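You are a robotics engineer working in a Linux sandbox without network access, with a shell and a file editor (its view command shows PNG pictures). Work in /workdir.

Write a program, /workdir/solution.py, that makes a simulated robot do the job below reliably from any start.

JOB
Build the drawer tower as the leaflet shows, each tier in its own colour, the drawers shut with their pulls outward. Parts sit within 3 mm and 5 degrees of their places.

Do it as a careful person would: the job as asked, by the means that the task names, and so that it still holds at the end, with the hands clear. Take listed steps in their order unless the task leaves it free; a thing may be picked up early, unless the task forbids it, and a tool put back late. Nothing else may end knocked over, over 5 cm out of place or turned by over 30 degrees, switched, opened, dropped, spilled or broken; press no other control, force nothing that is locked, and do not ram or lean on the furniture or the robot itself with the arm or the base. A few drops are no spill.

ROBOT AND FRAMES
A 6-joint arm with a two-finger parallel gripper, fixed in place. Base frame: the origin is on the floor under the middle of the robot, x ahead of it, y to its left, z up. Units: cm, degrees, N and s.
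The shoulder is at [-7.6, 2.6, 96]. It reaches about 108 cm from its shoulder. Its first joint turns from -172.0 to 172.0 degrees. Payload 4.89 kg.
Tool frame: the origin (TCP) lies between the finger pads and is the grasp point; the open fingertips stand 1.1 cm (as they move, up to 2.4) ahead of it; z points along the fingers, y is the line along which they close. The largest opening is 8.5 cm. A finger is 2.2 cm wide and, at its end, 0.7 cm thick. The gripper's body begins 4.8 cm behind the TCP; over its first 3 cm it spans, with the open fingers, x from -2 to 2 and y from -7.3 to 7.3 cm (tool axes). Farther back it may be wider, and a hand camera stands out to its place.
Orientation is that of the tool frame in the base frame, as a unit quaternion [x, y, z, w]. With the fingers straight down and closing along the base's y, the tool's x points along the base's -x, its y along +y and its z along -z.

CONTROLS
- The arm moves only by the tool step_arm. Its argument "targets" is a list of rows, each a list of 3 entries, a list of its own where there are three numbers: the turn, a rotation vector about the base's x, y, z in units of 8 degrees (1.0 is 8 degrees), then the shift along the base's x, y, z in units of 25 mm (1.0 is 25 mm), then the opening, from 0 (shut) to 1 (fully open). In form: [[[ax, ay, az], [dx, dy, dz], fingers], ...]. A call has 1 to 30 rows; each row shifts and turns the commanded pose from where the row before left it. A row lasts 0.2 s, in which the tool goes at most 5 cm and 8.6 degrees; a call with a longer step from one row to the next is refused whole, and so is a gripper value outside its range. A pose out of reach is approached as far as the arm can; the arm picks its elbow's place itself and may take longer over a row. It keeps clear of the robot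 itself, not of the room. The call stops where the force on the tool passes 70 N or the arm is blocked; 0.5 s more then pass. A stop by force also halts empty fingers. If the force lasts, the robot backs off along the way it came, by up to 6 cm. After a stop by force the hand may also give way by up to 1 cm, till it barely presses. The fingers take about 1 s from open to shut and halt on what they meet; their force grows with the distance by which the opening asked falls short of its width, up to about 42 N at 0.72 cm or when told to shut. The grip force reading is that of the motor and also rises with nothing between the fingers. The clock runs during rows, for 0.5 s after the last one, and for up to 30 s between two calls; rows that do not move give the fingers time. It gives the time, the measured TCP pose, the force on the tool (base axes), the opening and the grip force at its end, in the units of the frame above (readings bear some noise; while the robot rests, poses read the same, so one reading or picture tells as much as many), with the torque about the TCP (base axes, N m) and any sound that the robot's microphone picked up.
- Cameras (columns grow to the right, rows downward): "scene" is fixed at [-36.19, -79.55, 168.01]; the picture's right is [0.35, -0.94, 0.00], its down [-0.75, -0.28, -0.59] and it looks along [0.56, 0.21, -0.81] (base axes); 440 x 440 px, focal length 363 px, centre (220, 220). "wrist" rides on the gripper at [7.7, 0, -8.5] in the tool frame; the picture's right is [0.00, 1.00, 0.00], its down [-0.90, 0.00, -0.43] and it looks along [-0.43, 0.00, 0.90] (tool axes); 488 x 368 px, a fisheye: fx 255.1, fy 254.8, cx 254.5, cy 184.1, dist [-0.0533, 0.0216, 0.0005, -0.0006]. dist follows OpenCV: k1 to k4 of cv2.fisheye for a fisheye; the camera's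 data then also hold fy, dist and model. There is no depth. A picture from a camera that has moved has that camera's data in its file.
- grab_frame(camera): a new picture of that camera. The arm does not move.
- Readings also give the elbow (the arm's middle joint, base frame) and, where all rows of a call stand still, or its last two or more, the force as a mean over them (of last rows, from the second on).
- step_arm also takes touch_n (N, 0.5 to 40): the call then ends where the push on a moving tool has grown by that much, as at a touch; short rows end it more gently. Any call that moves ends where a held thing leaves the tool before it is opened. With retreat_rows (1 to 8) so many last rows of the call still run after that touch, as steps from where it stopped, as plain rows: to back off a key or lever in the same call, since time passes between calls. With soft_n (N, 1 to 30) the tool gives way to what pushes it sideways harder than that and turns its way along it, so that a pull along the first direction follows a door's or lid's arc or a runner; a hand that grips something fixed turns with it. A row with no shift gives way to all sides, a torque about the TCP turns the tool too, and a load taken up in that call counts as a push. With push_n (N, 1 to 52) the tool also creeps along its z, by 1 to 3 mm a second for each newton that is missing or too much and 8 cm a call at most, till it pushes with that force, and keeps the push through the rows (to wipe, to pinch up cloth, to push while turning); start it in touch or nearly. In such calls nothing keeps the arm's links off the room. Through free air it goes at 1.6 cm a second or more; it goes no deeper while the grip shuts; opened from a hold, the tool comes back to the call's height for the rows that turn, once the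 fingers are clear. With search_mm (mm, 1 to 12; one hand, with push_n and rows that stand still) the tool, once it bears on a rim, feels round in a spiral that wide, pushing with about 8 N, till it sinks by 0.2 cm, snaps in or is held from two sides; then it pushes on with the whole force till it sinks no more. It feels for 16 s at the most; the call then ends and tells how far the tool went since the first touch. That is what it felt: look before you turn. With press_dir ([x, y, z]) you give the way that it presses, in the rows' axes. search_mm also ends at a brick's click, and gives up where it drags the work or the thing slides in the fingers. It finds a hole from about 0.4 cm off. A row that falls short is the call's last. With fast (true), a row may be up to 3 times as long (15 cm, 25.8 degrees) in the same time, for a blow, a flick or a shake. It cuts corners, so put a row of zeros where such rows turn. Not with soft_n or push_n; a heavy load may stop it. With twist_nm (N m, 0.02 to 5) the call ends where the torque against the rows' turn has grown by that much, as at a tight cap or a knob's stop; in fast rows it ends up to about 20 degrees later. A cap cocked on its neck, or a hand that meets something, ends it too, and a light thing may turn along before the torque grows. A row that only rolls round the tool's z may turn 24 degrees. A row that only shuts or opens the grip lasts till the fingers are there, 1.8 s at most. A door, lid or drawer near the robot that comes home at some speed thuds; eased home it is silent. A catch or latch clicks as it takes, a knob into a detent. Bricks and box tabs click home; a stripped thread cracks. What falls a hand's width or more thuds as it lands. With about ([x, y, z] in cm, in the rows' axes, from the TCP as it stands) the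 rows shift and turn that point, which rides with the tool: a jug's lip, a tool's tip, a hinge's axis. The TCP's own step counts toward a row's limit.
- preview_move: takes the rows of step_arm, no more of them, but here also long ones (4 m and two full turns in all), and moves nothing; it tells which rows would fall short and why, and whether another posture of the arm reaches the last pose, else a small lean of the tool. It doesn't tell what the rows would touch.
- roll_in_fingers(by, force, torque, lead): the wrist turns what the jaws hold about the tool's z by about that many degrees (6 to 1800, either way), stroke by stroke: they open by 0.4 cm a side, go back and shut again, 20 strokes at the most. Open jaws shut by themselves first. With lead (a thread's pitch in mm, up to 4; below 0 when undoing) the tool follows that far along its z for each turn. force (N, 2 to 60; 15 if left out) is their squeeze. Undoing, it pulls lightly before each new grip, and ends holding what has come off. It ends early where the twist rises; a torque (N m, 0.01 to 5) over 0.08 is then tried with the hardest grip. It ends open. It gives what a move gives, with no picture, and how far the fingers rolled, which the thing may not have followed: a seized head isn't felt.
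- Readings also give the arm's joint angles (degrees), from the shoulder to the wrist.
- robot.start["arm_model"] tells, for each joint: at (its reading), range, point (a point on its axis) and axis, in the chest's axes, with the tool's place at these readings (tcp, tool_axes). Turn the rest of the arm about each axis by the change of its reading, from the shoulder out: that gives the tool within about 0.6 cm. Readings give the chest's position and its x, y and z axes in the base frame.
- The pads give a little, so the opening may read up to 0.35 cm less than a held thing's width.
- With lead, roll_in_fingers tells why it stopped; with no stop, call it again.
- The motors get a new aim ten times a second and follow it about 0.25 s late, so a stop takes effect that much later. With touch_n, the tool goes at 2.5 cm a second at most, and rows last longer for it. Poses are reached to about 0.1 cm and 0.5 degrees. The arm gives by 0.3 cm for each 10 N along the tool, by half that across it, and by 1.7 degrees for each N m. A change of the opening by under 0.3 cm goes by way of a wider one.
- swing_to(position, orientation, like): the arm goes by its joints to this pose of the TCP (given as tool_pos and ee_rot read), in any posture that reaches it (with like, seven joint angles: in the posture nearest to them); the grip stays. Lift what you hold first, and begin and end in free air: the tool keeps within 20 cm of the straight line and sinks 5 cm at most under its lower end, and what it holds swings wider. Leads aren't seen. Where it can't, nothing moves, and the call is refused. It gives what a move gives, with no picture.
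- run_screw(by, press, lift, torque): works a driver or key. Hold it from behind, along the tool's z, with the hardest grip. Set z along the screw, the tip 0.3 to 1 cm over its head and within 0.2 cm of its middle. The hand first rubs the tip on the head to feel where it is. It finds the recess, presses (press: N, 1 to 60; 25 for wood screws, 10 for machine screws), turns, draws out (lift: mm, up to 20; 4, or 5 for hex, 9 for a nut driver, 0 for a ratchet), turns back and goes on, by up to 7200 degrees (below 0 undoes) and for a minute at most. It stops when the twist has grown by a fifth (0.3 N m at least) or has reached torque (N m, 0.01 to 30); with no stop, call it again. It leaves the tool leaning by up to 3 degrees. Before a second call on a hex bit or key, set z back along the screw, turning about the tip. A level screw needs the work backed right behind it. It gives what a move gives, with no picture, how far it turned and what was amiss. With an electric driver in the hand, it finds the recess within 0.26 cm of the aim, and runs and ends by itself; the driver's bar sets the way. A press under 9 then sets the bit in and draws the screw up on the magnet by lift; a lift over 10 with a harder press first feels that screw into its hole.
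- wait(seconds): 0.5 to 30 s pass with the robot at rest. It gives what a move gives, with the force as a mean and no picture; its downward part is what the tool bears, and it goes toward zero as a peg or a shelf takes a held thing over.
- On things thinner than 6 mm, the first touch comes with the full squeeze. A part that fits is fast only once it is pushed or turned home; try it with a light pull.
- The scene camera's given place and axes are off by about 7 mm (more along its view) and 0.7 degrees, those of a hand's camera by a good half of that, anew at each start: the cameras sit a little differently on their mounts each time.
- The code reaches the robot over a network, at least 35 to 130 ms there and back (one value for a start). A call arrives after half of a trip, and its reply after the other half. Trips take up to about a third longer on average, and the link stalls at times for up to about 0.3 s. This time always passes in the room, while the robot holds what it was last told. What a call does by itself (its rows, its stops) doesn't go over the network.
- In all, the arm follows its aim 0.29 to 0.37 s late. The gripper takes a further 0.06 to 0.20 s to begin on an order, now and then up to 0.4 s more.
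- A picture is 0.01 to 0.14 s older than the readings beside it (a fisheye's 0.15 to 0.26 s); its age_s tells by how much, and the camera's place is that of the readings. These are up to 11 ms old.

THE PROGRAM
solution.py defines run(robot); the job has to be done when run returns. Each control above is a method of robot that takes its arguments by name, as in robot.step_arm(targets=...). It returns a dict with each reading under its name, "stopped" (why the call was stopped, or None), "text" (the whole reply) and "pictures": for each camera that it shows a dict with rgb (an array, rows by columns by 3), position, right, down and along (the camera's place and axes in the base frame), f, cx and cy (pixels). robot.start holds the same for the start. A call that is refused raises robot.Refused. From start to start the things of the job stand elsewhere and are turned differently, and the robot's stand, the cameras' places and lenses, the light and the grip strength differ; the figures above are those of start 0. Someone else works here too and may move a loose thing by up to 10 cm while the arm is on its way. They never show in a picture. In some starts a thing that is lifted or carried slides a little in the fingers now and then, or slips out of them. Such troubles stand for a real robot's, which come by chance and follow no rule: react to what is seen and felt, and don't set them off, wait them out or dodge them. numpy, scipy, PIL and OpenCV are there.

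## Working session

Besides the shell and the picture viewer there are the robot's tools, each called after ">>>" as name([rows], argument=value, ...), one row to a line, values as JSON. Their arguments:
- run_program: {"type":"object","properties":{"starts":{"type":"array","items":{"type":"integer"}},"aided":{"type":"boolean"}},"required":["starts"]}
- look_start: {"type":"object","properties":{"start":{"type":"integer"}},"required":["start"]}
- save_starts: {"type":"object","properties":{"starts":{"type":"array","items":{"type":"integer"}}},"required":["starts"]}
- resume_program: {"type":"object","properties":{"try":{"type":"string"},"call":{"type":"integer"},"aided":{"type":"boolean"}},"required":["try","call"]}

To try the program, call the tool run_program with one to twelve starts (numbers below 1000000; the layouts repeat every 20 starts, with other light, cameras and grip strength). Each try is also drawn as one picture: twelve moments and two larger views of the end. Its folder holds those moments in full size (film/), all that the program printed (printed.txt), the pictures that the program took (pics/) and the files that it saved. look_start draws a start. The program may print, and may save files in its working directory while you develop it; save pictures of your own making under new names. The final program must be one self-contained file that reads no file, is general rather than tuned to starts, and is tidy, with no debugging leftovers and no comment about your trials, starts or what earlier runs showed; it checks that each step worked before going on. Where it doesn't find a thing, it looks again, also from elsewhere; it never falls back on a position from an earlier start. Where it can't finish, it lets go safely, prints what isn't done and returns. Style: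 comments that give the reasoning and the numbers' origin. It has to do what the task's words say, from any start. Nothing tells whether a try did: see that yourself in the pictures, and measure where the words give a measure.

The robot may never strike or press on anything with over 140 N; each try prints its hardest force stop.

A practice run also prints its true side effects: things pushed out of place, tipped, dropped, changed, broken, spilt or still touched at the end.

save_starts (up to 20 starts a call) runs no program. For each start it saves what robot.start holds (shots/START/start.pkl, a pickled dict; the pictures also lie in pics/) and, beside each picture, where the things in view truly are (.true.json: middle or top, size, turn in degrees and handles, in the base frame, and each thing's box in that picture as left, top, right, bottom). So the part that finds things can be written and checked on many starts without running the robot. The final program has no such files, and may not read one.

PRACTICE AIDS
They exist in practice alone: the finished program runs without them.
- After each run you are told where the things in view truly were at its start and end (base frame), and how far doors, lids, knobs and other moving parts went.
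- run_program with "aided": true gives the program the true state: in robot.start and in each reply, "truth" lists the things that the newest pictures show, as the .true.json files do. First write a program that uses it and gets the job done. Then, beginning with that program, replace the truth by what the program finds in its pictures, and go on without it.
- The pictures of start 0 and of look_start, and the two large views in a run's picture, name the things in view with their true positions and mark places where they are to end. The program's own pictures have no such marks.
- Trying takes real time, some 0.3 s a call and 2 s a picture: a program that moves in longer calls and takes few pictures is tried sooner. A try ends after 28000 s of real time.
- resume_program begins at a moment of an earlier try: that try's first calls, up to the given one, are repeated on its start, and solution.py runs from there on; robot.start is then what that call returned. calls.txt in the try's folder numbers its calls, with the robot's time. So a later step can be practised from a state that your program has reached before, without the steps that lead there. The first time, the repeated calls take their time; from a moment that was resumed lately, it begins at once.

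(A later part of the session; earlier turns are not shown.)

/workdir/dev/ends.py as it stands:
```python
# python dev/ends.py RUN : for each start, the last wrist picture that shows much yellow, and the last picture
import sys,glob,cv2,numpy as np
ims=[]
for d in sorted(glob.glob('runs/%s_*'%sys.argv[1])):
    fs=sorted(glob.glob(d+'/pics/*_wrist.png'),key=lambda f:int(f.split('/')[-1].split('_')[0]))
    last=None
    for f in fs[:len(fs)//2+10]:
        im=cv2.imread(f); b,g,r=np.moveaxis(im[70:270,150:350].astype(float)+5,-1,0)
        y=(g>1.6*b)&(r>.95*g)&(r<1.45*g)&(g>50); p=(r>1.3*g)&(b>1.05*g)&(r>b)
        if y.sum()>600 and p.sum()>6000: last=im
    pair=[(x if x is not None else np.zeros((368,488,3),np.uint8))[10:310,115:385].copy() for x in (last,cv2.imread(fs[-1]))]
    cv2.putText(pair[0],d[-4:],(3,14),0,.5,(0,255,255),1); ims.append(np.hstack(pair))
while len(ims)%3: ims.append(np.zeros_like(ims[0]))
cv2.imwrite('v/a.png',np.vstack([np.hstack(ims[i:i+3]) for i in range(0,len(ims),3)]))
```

>>> run_program(starts=[2024,2025,2026,2027,2028,2029,2030,2031,2032,2033,2034,2035])

```text
start 2024: the program ran to its end; ended at 1156 s after 669 calls; force stops 0; side effects: none; picture: runs/068_start2024/film.png
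truly, at the start (base frame, cm): tower base middle [44.1, -29.0, 77.8], turned 174.0 degrees; side panel middle [71.6, -60.9, 78.6], turned -178.0 degrees; side panel middle [68.0, -61.1, 78.6], turned -178.0 degrees; wide drawer middle [65.4, -3.8, 77.6], turned -3.0 degrees; divider middle [50.2, -61.6, 77.3], turned -178.0 degrees; divider middle [47.2, -61.7, 77.3], turned -178.0 degrees; deck middle [49.0, 10.4, 78.2], turned -3.0 degrees; side panel middle [64.4, -61.2, 78.6], turned -178.0 degrees; side panel middle [60.8, -61.3, 78.6], turned -178.0 degrees; small drawer middle [57.7, -17.6, 77.1], turned -89.0 degrees; small drawer middle [71.5, -25.8, 77.1], turned 2.0 degrees; deck middle [66.2, 9.4, 78.2], turned -3.0 degrees; side panel middle [57.2, -61.4, 78.6], turned -178.0 degrees; side panel middle [53.6, -61.5, 78.6], turned -178.0 degrees; small drawer middle [52.1, -48.9, 77.6], turned -178.0 degrees; small drawer middle [43.5, -49.2, 77.6], turned -178.0 degrees
truly, at the end (base frame, cm): tower base middle [46.6, -26.2, 77.8], turned -122.0 degrees; side panel middle [43.2, -31.7, 78.3], turned -122.0 degrees; side panel middle [50.1, -20.6, 78.3], turned -122.0 degrees; wide drawer middle [45.9, -25.8, 78.1], turned -122.0 degrees; deck middle [46.7, -26.2, 83.3], turned -122.0 degrees; side panel middle [50.2, -20.7, 83.7], turned -122.0 degrees; small drawer middle [44.4, -28.5, 83.5], turned -122.0 degrees; small drawer middle [47.7, -23.1, 83.5], turned -122.0 degrees; deck middle [46.7, -26.2, 88.7], turned -122.0 degrees; side panel middle [43.2, -31.7, 89.1], turned -122.0 degrees; side panel middle [50.1, -20.6, 89.1], turned -122.0 degrees; small drawer middle [44.3, -28.4, 88.9], turned -122.0 degrees; small drawer middle [47.6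, -23.0, 88.9], turned -122.0 degrees; tower lid middle [46.7, -26.2, 92.6], turned -122.0 degrees; pen cup middle [46.7, -30.1, 95.3], turned 148.0 degrees; deck tray middle [57.2, 3.2, 75.6], turned -3.0 degrees
Trouble: the yellow divider does not stand as it was last seen.
Trouble: the yellow divider does not stand as it was last seen.
The tower is built and its drawers are shut.

start 2025: the program ran to its end; ended at 1265 s after 689 calls; force stops 0; side effects: none; picture: runs/068_start2025/film.png
truly, at the start (base frame, cm): tower base middle [35.2, -54.1, 77.8], turned -31.0 degrees; side panel middle [22.6, -91.8, 78.6], turned 128.0 degrees; side panel middle [20.4, -89.0, 78.6], turned 128.0 degrees; wide drawer middle [61.1, -47.3, 77.6], turned -45.0 degrees; divider middle [9.4, -75.0, 77.3], turned 128.0 degrees; divider middle [7.5, -72.7, 77.3], turned 128.0 degrees; deck middle [58.4, -25.8, 78.2], turned -45.0 degrees; side panel middle [18.2, -86.2, 78.6], turned 128.0 degrees; side panel middle [16.0, -83.3, 78.6], turned 128.0 degrees; small drawer middle [33.6, -80.4, 77.6], turned 41.0 degrees; small drawer middle [53.6, -63.5, 77.1], turned 43.0 degrees; deck middle [70.5, -38.0, 78.2], turned -45.0 degrees; side panel middle [13.7, -80.5, 78.6], turned 128.0 degrees; side panel middle [11.5, -77.7, 78.6], turned 128.0 degrees; small drawer middle [20.7, -69.0, 77.6], turned 128.0 degrees; small drawer middle [15.4, -62.2, 77.6], turned 128.0 degrees
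truly, at the end (base frame, cm): tower base middle [37.6, -54.7, 77.8], turned -150.0 degrees; side panel middle [31.9, -58.1, 78.3], turned -150.0 degrees; side panel middle [43.3, -51.5, 78.3], turned -150.0 degrees; wide drawer middle [37.2, -54.1, 78.1], turned -150.0 degrees; deck middle [37.6, -54.8, 83.3], turned -150.0 degrees; side panel middle [31.9, -58.1, 83.7], turned -149.0 degrees; side panel middle [43.3, -51.6, 83.7], turned -150.0 degrees; small drawer middle [34.5, -55.7, 83.5], turned -149.0 degrees; small drawer middle [40.0, -52.6, 83.5], turned -150.0 degrees; deck middle [37.6, -54.8, 88.7], turned -150.0 degrees; side panel middle [31.9, -58.1, 89.1], turned -150.0 degrees; side panel middle [43.2, -51.5, 89.1], turned -150.0 degrees; small drawer middle [34.5, -55.8, 88.9], turned -150.0 degrees; small drawer middle [39.9, -52.6, 88.9], turned -150.0 degrees; tower lid middle [37.6, -54.8, 92.6], turned -150.0 degrees; pen cup middle [35.8, -58.2, 95.3], turned -60.0 degrees
Trouble: the fingers met something on their way down to the blue deck.
The tower is built and its drawers are shut.

start 2026: the program ran to its end; ended at 1091 s after 634 calls; force stops 0; side effects: none; picture: runs/068_start2026/film.png
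truly, at the start (base frame, cm): tower base middle [36.5, -56.7, 77.8], turned -63.0 degrees; side panel middle [22.4, -87.5, 78.6], turned 135.0 degrees; side panel middle [19.9, -84.9, 78.6], turned 135.0 degrees; wide drawer middle [52.8, -45.7, 77.6], turned -47.0 degrees; divider middle [7.3, -72.3, 77.3], turned 135.0 degrees; divider middle [5.1, -70.2, 77.3], turned 135.0 degrees; deck middle [50.7, -24.2, 78.2], turned -47.0 degrees; side panel middle [17.3, -82.4, 78.6], turned 135.0 degrees; side panel middle [14.8, -79.8, 78.6], turned 135.0 degrees; small drawer middle [30.0, -77.2, 77.6], turned 135.0 degrees; small drawer middle [23.9, -71.1, 77.6], turned 135.0 degrees; deck middle [62.4, -36.8, 78.2], turned -47.0 degrees; side panel middle [12.2, -77.3, 78.6], turned 135.0 degrees; side panel middle [9.7, -74.7, 78.6], turned 135.0 degrees; small drawer middle [12.2, -61.5, 77.6], turned -111.0 degrees; small drawer middle [24.1, -46.1, 77.1], turned -158.0 degrees
truly, at the end (base frame, cm): tower base middle [39.3, -57.0, 77.8], turned -149.0 degrees; side panel middle [33.7, -60.4, 78.3], turned -149.0 degrees; side panel middle [44.9, -53.8, 78.3], turned -149.0 degrees; wide drawer middle [38.8, -56.4, 78.1], turned -149.0 degrees; deck middle [39.3, -57.2, 83.3], turned -149.0 degrees; side panel middle [33.6, -60.5, 83.7], turned -149.0 degrees; side panel middle [44.9, -53.8, 83.7], turned -149.0 degrees; small drawer middle [41.6, -54.9, 83.5], turned -149.0 degrees; small drawer middle [36.2, -58.1, 83.5], turned -149.0 degrees; deck middle [39.2, -57.1, 88.7], turned -149.0 degrees; side panel middle [33.5, -60.5, 89.1], turned -149.0 degrees; side panel middle [44.8, -53.7, 89.1], turned -150.0 degrees; small drawer middle [36.0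, -58.1, 88.9], turned -149.0 degrees; small drawer middle [41.5, -54.9, 88.9], turned -149.0 degrees; tower lid middle [39.2, -57.1, 92.6], turned -149.0 degrees; pen cup middle [37.5, -60.5, 95.3], turned 31.0 degrees
The tower is built and its drawers are shut.

start 2027: the program ran to its end; ended at 1244 s after 692 calls; force stops 0; side effects: none; picture: runs/068_start2027/film.png
truly, at the start (base frame, cm): tower base middle [43.2, -51.1, 77.8], turned 132.0 degrees; side panel middle [25.9, -89.2, 78.6], turned 136.0 degrees; side panel middle [23.3, -86.7, 78.6], turned 136.0 degrees; wide drawer middle [64.1, -43.8, 77.6], turned -37.0 degrees; divider middle [10.5, -74.4, 77.3], turned 136.0 degrees; divider middle [8.3, -72.3, 77.3], turned 136.0 degrees; deck middle [58.2, -23.0, 78.2], turned -37.0 degrees; side panel middle [20.7, -84.2, 78.6], turned 136.0 degrees; side panel middle [18.1, -81.7, 78.6], turned 136.0 degrees; small drawer middle [50.4, -67.6, 77.1], turned 91.0 degrees; small drawer middle [31.7, -77.1, 77.6], turned 131.0 degrees; deck middle [72.0, -33.2, 78.2], turned -37.0 degrees; side panel middle [15.5, -79.3, 78.6], turned 136.0 degrees; side panel middle [12.9, -76.8, 78.6], turned 136.0 degrees; small drawer middle [20.9, -66.9, 77.6], turned 136.0 degrees; small drawer middle [14.7, -60.9, 77.6], turned 136.0 degrees
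truly, at the end (base frame, cm): tower base middle [45.4, -51.1, 77.8], turned -142.0 degrees; side panel middle [40.3, -55.1, 78.3], turned -142.0 degrees; side panel middle [50.6, -47.1, 78.3], turned -142.0 degrees; wide drawer middle [44.9, -50.5, 78.1], turned -142.0 degrees; deck middle [45.4, -51.2, 83.3], turned -142.0 degrees; side panel middle [40.2, -55.1, 83.7], turned -142.0 degrees; side panel middle [50.6, -47.1, 83.7], turned -142.0 degrees; small drawer middle [47.4, -48.7, 83.5], turned -142.0 degrees; small drawer middle [42.5, -52.5, 83.5], turned -142.0 degrees; deck middle [45.4, -51.1, 88.7], turned -142.0 degrees; side panel middle [40.1, -55.1, 89.1], turned -142.0 degrees; side panel middle [50.5, -47.1, 89.1], turned -143.0 degrees; small drawer middle [42.4, -52.4, 88.9], turned -142.0 degrees; small drawer middle [47.4, -48.6, 88.9], turned -142.0 degrees; tower lid middle [45.3, -51.0, 92.6], turned -142.0 degrees; pen cup middle [43.9, -54.7, 95.3], turned -52.0 degrees
Trouble: the pink base does not stand as it was last seen.
Trouble: a part slipped out of the fingers.
The tower is built and its drawers are shut.

start 2028: the program ran to its end; ended at 1113 s after 680 calls; force stops 0; side effects: none; picture: runs/068_start2028/film.png
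truly, at the start (base frame, cm): tower base middle [35.8, -55.9, 77.8], turned 152.0 degrees; side panel middle [20.6, -86.6, 78.6], turned 135.0 degrees; side panel middle [18.1, -84.1, 78.6], turned 135.0 degrees; wide drawer middle [54.6, -45.0, 77.6], turned -51.0 degrees; divider middle [5.4, -71.6, 77.3], turned 135.0 degrees; divider middle [3.3, -69.4, 77.3], turned 135.0 degrees; deck middle [54.1, -23.3, 78.2], turned -51.0 degrees; side panel middle [15.5, -81.5, 78.6], turned 135.0 degrees; side panel middle [12.9, -79.0, 78.6], turned 135.0 degrees; small drawer middle [23.3, -68.5, 77.6], turned 140.0 degrees; small drawer middle [36.6, -87.0, 77.1], turned 134.0 degrees; deck middle [64.8, -36.8, 78.2], turned -51.0 degrees; side panel middle [10.4, -76.5, 78.6], turned 135.0 degrees; side panel middle [7.8, -73.9, 78.6], turned 135.0 degrees; small drawer middle [15.9, -64.2, 77.6], turned 135.0 degrees; small drawer middle [9.8, -58.1, 77.6], turned 135.0 degrees
truly, at the end (base frame, cm): tower base middle [42.7, -56.9, 77.8], turned -147.0 degrees; side panel middle [37.3, -60.5, 78.3], turned -147.0 degrees; side panel middle [48.2, -53.3, 78.3], turned -147.0 degrees; wide drawer middle [42.3, -56.2, 78.1], turned -147.0 degrees; deck middle [42.8, -56.9, 83.3], turned -147.0 degrees; side panel middle [37.3, -60.5, 83.7], turned -147.0 degrees; side panel middle [48.3, -53.3, 83.7], turned -147.0 degrees; small drawer middle [39.8, -57.9, 83.5], turned -147.0 degrees; small drawer middle [45.0, -54.5, 83.5], turned -147.0 degrees; deck middle [42.8, -56.9, 88.7], turned -146.0 degrees; side panel middle [37.3, -60.5, 89.1], turned -146.0 degrees; side panel middle [48.3, -53.2, 89.1], turned -147.0 degrees; small drawer middle [39.7, -58.0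, 88.9], turned -146.0 degrees; small drawer middle [45.0, -54.4, 88.9], turned -147.0 degrees; tower lid middle [42.7, -56.8, 92.6], turned -146.0 degrees; pen cup middle [41.2, -60.4, 95.3], turned 124.0 degrees
The tower is built and its drawers are shut.

start 2029: the program ran to its end; ended at 1767 s after 848 calls; force stops 0; side effects: none; picture: runs/068_start2029/film.png
truly, at the start (base frame, cm): tower base middle [42.5, -61.9, 77.8], turned -90.0 degrees; side panel middle [26.0, -91.0, 78.6], turned 135.0 degrees; side panel middle [23.4, -88.5, 78.6], turned 135.0 degrees; wide drawer middle [30.5, -50.3, 77.1], turned -134.0 degrees; divider middle [10.8, -75.9, 77.3], turned 135.0 degrees; divider middle [8.7, -73.8, 77.3], turned 135.0 degrees; deck middle [53.9, -27.1, 78.2], turned -47.0 degrees; side panel middle [20.9, -85.9, 78.6], turned 135.0 degrees; side panel middle [18.3, -83.4, 78.6], turned 135.0 degrees; small drawer middle [44.4, -95.7, 77.1], turned 27.0 degrees; small drawer middle [27.5, -74.6, 77.6], turned 135.0 degrees; deck middle [57.0, -45.9, 78.2], turned -132.0 degrees; side panel middle [15.8, -80.8, 78.6], turned 135.0 degrees; side panel middle [13.2, -78.3, 78.6], turned 135.0 degrees; small drawer middle [21.4, -68.6, 77.6], turned 135.0 degrees; small drawer middle [15.3, -62.5, 77.6], turned 135.0 degrees
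truly, at the end (base frame, cm): tower base middle [41.2, -59.5, 77.8], turned -134.0 degrees; side panel middle [36.7, -64.2, 78.3], turned -134.0 degrees; side panel middle [45.8, -54.8, 78.3], turned -134.0 degrees; wide drawer middle [40.5, -58.7, 78.1], turned -133.0 degrees; deck middle [41.3, -59.5, 83.3], turned -134.0 degrees; side panel middle [36.7, -64.1, 83.7], turned -134.0 degrees; side panel middle [45.9, -54.8, 83.7], turned -134.0 degrees; small drawer middle [38.6, -61.1, 83.5], turned -134.0 degrees; small drawer middle [42.9, -56.7, 83.5], turned -134.0 degrees; deck middle [41.4, -59.5, 88.7], turned -135.0 degrees; side panel middle [45.9, -54.8, 89.1], turned -134.0 degrees; small drawer middle [29.8, -48.4, 77.9], turned 114.0 degrees; small drawer middle [43.0, -56.8, 88.9], turned -135.0 degrees; tower lid middle [41.3, -59.5, 92.6], turned -135.0 degrees; pen cup middle [-7.8, -83.4, 78.1], turned -50.0 degrees; deck tray middle [54.7, -38.0, 75.6], turned -47.0 degrees
Trouble: the hand met something on its way.
Trouble: the hand met something on its way.
Trouble: the hand met something on its way.
Trouble: the hand met something on its way.
Trouble: a part slipped out of the fingers.
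Trouble: the blue small drawer does not stand as it was last seen.
Trouble: a part slipped out of the fingers.
Trouble: the blue small drawer cannot be reached.
Trouble: the blue small drawer cannot be reached.
Trouble: the blue small drawer cannot be reached.
Trouble: the blue small drawer cannot be reached.
Trouble: the blue small drawer cannot be reached.
Stopped: 7 tries in a row failed. Not done: blue small drawer, pink cup.

start 2030: the program ran to its end; ended at 1095 s after 683 calls; force stops 0; side effects: none; picture: runs/068_start2030/film.png
truly, at the start (base frame, cm): tower base middle [64.8, -13.8, 77.8], turned 135.0 degrees; side panel middle [71.2, -51.0, 78.6], turned 173.0 degrees; side panel middle [67.6, -50.5, 78.6], turned 173.0 degrees; wide drawer middle [66.4, 9.6, 77.6], turned 3.0 degrees; divider middle [49.9, -48.4, 77.3], turned 173.0 degrees; divider middle [47.0, -48.0, 77.3], turned 173.0 degrees; deck middle [48.5, 21.7, 78.2], turned 3.0 degrees; side panel middle [64.0, -50.1, 78.6], turned 173.0 degrees; side panel middle [60.5, -49.7, 78.6], turned 173.0 degrees; small drawer middle [70.8, -38.2, 77.6], turned 173.0 degrees; small drawer middle [62.3, -37.1, 77.6], turned 173.0 degrees; deck middle [65.7, 22.7, 78.2], turned 3.0 degrees; side panel middle [56.9, -49.2, 78.6], turned 173.0 degrees; side panel middle [53.3, -48.8, 78.6], turned 173.0 degrees; small drawer middle [46.4, -16.6, 77.1], turned -41.0 degrees; small drawer middle [45.2, -35.1, 77.6], turned 173.0 degrees
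truly, at the end (base frame, cm): tower base middle [65.4, -8.3, 77.8], turned -98.0 degrees; side panel middle [64.6, -14.8, 78.3], turned -98.0 degrees; side panel middle [66.3, -1.9, 78.3], turned -98.0 degrees; wide drawer middle [64.7, -8.2, 78.1], turned -98.0 degrees; deck middle [65.5, -8.4, 83.3], turned -97.0 degrees; side panel middle [64.7, -14.9, 83.7], turned -97.0 degrees; side panel middle [66.4, -1.9, 83.7], turned -98.0 degrees; small drawer middle [64.3, -11.5, 83.5], turned -98.0 degrees; small drawer middle [65.1, -5.3, 83.5], turned -98.0 degrees; deck middle [65.5, -8.4, 88.7], turned -97.0 degrees; side panel middle [64.6, -14.9, 89.1], turned -98.0 degrees; side panel middle [66.3, -1.9, 89.1], turned -97.0 degrees; small drawer middle [65.1, -5.3, 88.9], turned -98.0 degrees; small drawer middle [64.3, -11.5, 88.9], turned -98.0 degrees; tower lid middle [65.4, -8.4, 92.6], turned -97.0 degrees; pen cup middle [67.0, -12.0, 95.3], turned 173.0 degrees
Trouble: a part slipped out of the fingers.
The tower is built and its drawers are shut.

start 2031: the program ran to its end; ended at 1132 s after 672 calls; force stops 0; side effects: none; picture: runs/068_start2031/film.png
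truly, at the start (base frame, cm): tower base middle [39.5, -54.1, 77.8], turned -118.0 degrees; side panel middle [21.6, -87.7, 78.6], turned 136.0 degrees; side panel middle [18.9, -85.2, 78.6], turned 136.0 degrees; wide drawer middle [29.8, -37.9, 77.1], turned -141.0 degrees; divider middle [6.0, -73.0, 77.3], turned 136.0 degrees; divider middle [3.9, -70.9, 77.3], turned 136.0 degrees; deck middle [54.9, -21.5, 78.2], turned -44.0 degrees; side panel middle [16.3, -82.8, 78.6], turned 136.0 degrees; side panel middle [13.7, -80.3, 78.6], turned 136.0 degrees; small drawer middle [28.9, -77.3, 77.6], turned 136.0 degrees; small drawer middle [22.7, -71.3, 77.6], turned 136.0 degrees; deck middle [67.4, -33.4, 78.2], turned -44.0 degrees; side panel middle [11.1, -77.8, 78.6], turned 136.0 degrees; side panel middle [8.5, -75.3, 78.6], turned 136.0 degrees; small drawer middle [21.7, -49.6, 77.1], turned 55.0 degrees; small drawer middle [10.2, -59.5, 77.6], turned 136.0 degrees
truly, at the end (base frame, cm): tower base middle [40.0, -53.1, 77.8], turned -147.0 degrees; side panel middle [34.6, -56.7, 78.3], turned -147.0 degrees; side panel middle [45.5, -49.5, 78.3], turned -147.0 degrees; wide drawer middle [39.5, -52.5, 78.1], turned -147.0 degrees; deck middle [40.0, -53.2, 83.3], turned -147.0 degrees; side panel middle [34.6, -56.8, 83.7], turned -146.0 degrees; side panel middle [45.5, -49.6, 83.7], turned -147.0 degrees; small drawer middle [37.0, -54.3, 83.5], turned -147.0 degrees; small drawer middle [42.3, -50.8, 83.5], turned -147.0 degrees; deck middle [40.0, -53.2, 88.7], turned -147.0 degrees; side panel middle [34.5, -56.7, 89.1], turned -147.0 degrees; side panel middle [45.4, -49.5, 89.1], turned -147.0 degrees; small drawer middle [36.9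, -54.3, 88.9], turned -147.0 degrees; small drawer middle [42.2, -50.8, 88.9], turned -147.0 degrees; tower lid middle [39.9, -53.1, 92.6], turned -147.0 degrees; pen cup middle [38.3, -56.7, 95.3], turned -57.0 degrees
Trouble: the pink wide drawer does not stand as it was last seen.
The tower is built and its drawers are shut.

start 2032: the program ran to its end; ended at 1048 s after 652 calls; force stops 0; side effects: none; picture: runs/068_start2032/film.png
truly, at the start (base frame, cm): tower base middle [46.6, -62.6, 77.8], turned -132.0 degrees; side panel middle [29.5, -87.5, 78.6], turned 135.0 degrees; side panel middle [26.9, -84.9, 78.6], turned 135.0 degrees; wide drawer middle [63.2, -43.6, 77.6], turned -50.0 degrees; divider middle [14.4, -72.3, 77.3], turned 135.0 degrees; divider middle [12.2, -70.2, 77.3], turned 135.0 degrees; deck middle [62.1, -22.0, 78.2], turned -50.0 degrees; side panel middle [24.4, -82.4, 78.6], turned 135.0 degrees; side panel middle [21.8, -79.8, 78.6], turned 135.0 degrees; small drawer middle [37.1, -77.2, 77.6], turned 135.0 degrees; small drawer middle [29.2, -70.1, 77.6], turned -125.0 degrees; deck middle [73.3, -35.1, 78.2], turned -50.0 degrees; side panel middle [19.3, -77.3, 78.6], turned 135.0 degrees; side panel middle [16.8, -74.7, 78.6], turned 135.0 degrees; small drawer middle [18.7, -62.4, 77.6], turned -126.0 degrees; small drawer middle [29.8, -46.3, 77.1], turned 178.0 degrees
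truly, at the end (base frame, cm): tower base middle [45.7, -48.8, 77.8], turned -141.0 degrees; side panel middle [40.6, -53.0, 78.3], turned -141.0 degrees; side panel middle [50.8, -44.7, 78.3], turned -141.0 degrees; wide drawer middle [45.2, -48.2, 78.1], turned -140.0 degrees; deck middle [45.7, -48.9, 83.3], turned -141.0 degrees; side panel middle [40.6, -53.0, 83.7], turned -141.0 degrees; side panel middle [50.8, -44.7, 83.7], turned -141.0 degrees; small drawer middle [42.8, -50.3, 83.5], turned -141.0 degrees; small drawer middle [47.7, -46.3, 83.5], turned -141.0 degrees; deck middle [45.7, -48.8, 88.7], turned -141.0 degrees; side panel middle [40.5, -52.9, 89.1], turned -141.0 degrees; side panel middle [50.7, -44.6, 89.1], turned -141.0 degrees; small drawer middle [42.7, -50.2, 88.9], turned -141.0 degrees; small drawer middle [47.6, -46.2, 88.9], turned -140.0 degrees; tower lid middle [45.6, -48.8, 92.6], turned -140.0 degrees; pen cup middle [44.5, -52.5, 95.3], turned 130.0 degrees
The tower is built and its drawers are shut.

start 2033: the program ran to its end; ended at 1063 s after 666 calls; force stops 0; side effects: none; picture: runs/068_start2033/film.png
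truly, at the start (base frame, cm): tower base middle [42.5, -61.3, 77.8], turned 92.0 degrees; side panel middle [25.9, -89.4, 78.6], turned 135.0 degrees; side panel middle [23.3, -86.9, 78.6], turned 135.0 degrees; wide drawer middle [59.3, -48.3, 77.6], turned -45.0 degrees; divider middle [10.6, -74.4, 77.3], turned 135.0 degrees; divider middle [8.5, -72.3, 77.3], turned 135.0 degrees; deck middle [56.3, -26.9, 78.2], turned -45.0 degrees; side panel middle [20.7, -84.3, 78.6], turned 135.0 degrees; side panel middle [18.2, -81.8, 78.6], turned 135.0 degrees; small drawer middle [33.4, -79.0, 77.6], turned 135.0 degrees; small drawer middle [26.5, -48.7, 77.1], turned -72.0 degrees; deck middle [68.5, -38.9, 78.2], turned -45.0 degrees; side panel middle [15.6, -79.3, 78.6], turned 135.0 degrees; side panel middle [13.0, -76.8, 78.6], turned 135.0 degrees; small drawer middle [21.1, -67.0, 77.6], turned 135.0 degrees; small drawer middle [15.0, -60.9, 77.6], turned 135.0 degrees
truly, at the end (base frame, cm): tower base middle [45.3, -58.6, 77.8], turned -146.0 degrees; side panel middle [39.9, -62.2, 78.3], turned -146.0 degrees; side panel middle [50.7, -54.9, 78.3], turned -146.0 degrees; wide drawer middle [44.8, -57.9, 78.1], turned -146.0 degrees; deck middle [45.3, -58.6, 83.3], turned -146.0 degrees; side panel middle [40.0, -62.2, 83.7], turned -146.0 degrees; side panel middle [50.8, -54.9, 83.7], turned -146.0 degrees; small drawer middle [42.4, -59.6, 83.5], turned -146.0 degrees; small drawer middle [47.5, -56.2, 83.5], turned -146.0 degrees; deck middle [45.4, -58.6, 88.7], turned -146.0 degrees; side panel middle [40.0, -62.2, 89.1], turned -146.0 degrees; side panel middle [50.8, -54.9, 89.1], turned -146.0 degrees; small drawer middle [42.4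, -59.6, 88.9], turned -146.0 degrees; small drawer middle [47.6, -56.2, 88.9], turned -146.0 degrees; tower lid middle [45.3, -58.6, 92.6], turned -146.0 degrees; pen cup middle [43.9, -62.1, 95.3], turned 124.0 degrees
The tower is built and its drawers are shut.

start 2034: the program ran to its end; ended at 1074 s after 647 calls; force stops 0; side effects: none; picture: runs/068_start2034/film.png
truly, at the start (base frame, cm): tower base middle [40.4, -53.2, 77.8], turned 108.0 degrees; side panel middle [24.8, -83.4, 78.6], turned 136.0 degrees; side panel middle [22.2, -80.9, 78.6], turned 136.0 degrees; wide drawer middle [59.9, -42.4, 77.6], turned -49.0 degrees; divider middle [9.4, -68.6, 77.3], turned 136.0 degrees; divider middle [7.3, -66.5, 77.3], turned 136.0 degrees; deck middle [58.6, -20.8, 78.2], turned -49.0 degrees; side panel middle [19.6, -78.4, 78.6], turned 136.0 degrees; side panel middle [17.1, -75.9, 78.6], turned 136.0 degrees; small drawer middle [32.3, -73.0, 77.6], turned 136.0 degrees; small drawer middle [29.0, -41.1, 77.1], turned -112.0 degrees; deck middle [69.9, -33.8, 78.2], turned -49.0 degrees; side panel middle [14.5, -73.4, 78.6], turned 136.0 degrees; side panel middle [11.9, -70.9, 78.6], turned 136.0 degrees; small drawer middle [19.9, -61.1, 77.6], turned 136.0 degrees; small drawer middle [13.7, -55.1, 77.6], turned 136.0 degrees
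truly, at the end (base frame, cm): tower base middle [44.4, -50.1, 77.8], turned -142.0 degrees; side panel middle [39.3, -54.1, 78.3], turned -142.0 degrees; side panel middle [49.6, -46.1, 78.3], turned -142.0 degrees; wide drawer middle [44.0, -49.4, 78.1], turned -142.0 degrees; deck middle [44.4, -50.2, 83.3], turned -142.0 degrees; side panel middle [39.2, -54.2, 83.7], turned -142.0 degrees; side panel middle [49.6, -46.2, 83.7], turned -142.0 degrees; small drawer middle [41.4, -51.5, 83.5], turned -142.0 degrees; small drawer middle [46.4, -47.7, 83.5], turned -142.0 degrees; deck middle [44.3, -50.2, 88.7], turned -142.0 degrees; side panel middle [39.1, -54.1, 89.1], turned -142.0 degrees; side panel middle [49.5, -46.1, 89.1], turned -142.0 degrees; small drawer middle [41.4, -51.5, 88.9], turned -142.0 degrees; small drawer middle [46.3, -47.6, 88.9], turned -142.0 degrees; tower lid middle [44.3, -50.1, 92.6], turned -142.0 degrees; pen cup middle [42.9, -53.7, 95.3], turned -142.0 degrees
Trouble: the fingers met something on their way down to the blue small drawer.
The tower is built and its drawers are shut.

start 2035: the program ran to its end; ended at 1267 s after 774 calls; force stops 0; side effects: none; picture: runs/068_start2035/film.png
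truly, at the start (base frame, cm): tower base middle [45.1, -67.2, 77.8], turned 58.0 degrees; side panel middle [26.5, -96.1, 78.6], turned 131.0 degrees; side panel middle [24.1, -93.4, 78.6], turned 131.0 degrees; wide drawer middle [59.7, -52.4, 77.6], turned -45.0 degrees; divider middle [12.5, -79.9, 77.3], turned 131.0 degrees; divider middle [10.6, -77.7, 77.3], turned 131.0 degrees; deck middle [56.9, -30.9, 78.2], turned -45.0 degrees; side panel middle [21.8, -90.7, 78.6], turned 131.0 degrees; side panel middle [19.4, -88.0, 78.6], turned 131.0 degrees; small drawer middle [34.0, -84.0, 77.6], turned 67.0 degrees; small drawer middle [26.7, -61.5, 77.1], turned -143.0 degrees; deck middle [69.0, -43.2, 78.2], turned -45.0 degrees; side panel middle [17.1, -85.2, 78.6], turned 131.0 degrees; side panel middle [14.7, -82.5, 78.6], turned 131.0 degrees; small drawer middle [23.6, -73.4, 77.6], turned 131.0 degrees; small drawer middle [33.5, -49.1, 77.1], turned 166.0 degrees
truly, at the end (base frame, cm): tower base middle [47.8, -66.0, 77.8], turned -147.0 degrees; side panel middle [42.3, -69.6, 78.3], turned -147.0 degrees; side panel middle [53.3, -62.5, 78.3], turned -147.0 degrees; wide drawer middle [47.4, -65.4, 78.1], turned -147.0 degrees; deck middle [47.8, -66.1, 83.3], turned -147.0 degrees; side panel middle [42.3, -69.7, 83.7], turned -147.0 degrees; side panel middle [53.3, -62.6, 83.7], turned -147.0 degrees; small drawer middle [44.7, -67.2, 83.5], turned -147.0 degrees; small drawer middle [49.9, -63.9, 83.5], turned -147.0 degrees; deck middle [47.8, -66.2, 88.7], turned -147.0 degrees; side panel middle [42.2, -69.7, 89.1], turned -147.0 degrees; side panel middle [53.2, -62.5, 89.1], turned -147.0 degrees; small drawer middle [44.7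, -67.3, 88.9], turned -147.0 degrees; small drawer middle [50.0, -63.8, 88.9], turned -147.0 degrees; tower lid middle [47.7, -66.1, 92.6], turned -147.0 degrees; pen cup middle [46.2, -69.6, 95.3], turned -57.0 degrees
Trouble: the fingers met something on their way down to the white deck.
The tower is built and its drawers are shut.
```

```bash
cd /workdir && cmp solution.py old/final_068.py && echo same; cat dev/t066.py | cut -c1-260 | (head -3; echo ...; tail -18); timeout 60 python dev/ends.py 068
```

```text
same
import numpy as np
D={2000:"37.0 -63.4 -154|s 31.1 -66.3 s 42.8 -60.4 w 36.7 -62.6 d 37.0 -63.4 s 31.1 -66.3 s 42.9 -60.5 m 33.8 -64.1 m 39.3 -61.3 d 37.0 -63.4 s 31.1 -66.3 s 42.9 -60.4 m 39.5 -61.1 m 33.8 -64.0 l 37.0 -63.3 c 35.0 -66.7",
2001:"40.4 -66.7 -153|s 34.5 -69.7 s 46.2 -63.7 w 40.1 -66.0 d 40.4 -66.7 s 34.5 -69.8 s 46.2 -63.7 m 42.7 -64.6 m 37.1 -67.5 d 40.3 -66.8 s 34.4 -69.7 s 46.1 -63.7 m 42.6 -64.6 m 37.2 -67.5 l 40.3 -66.7 c 38.3 -70.0",
...
```

View /workdir/runs/068_start2029/film.png

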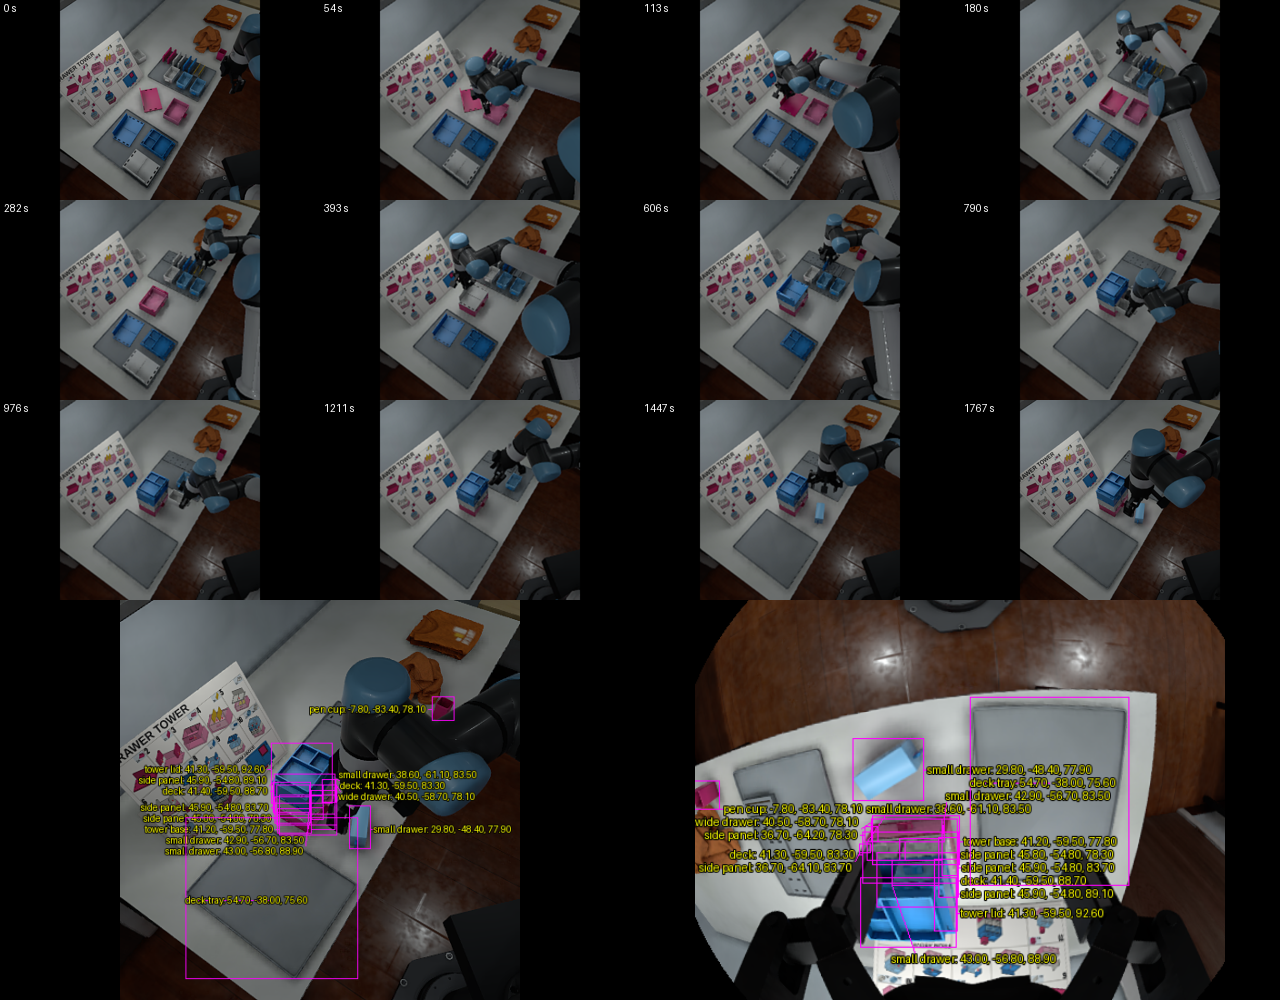

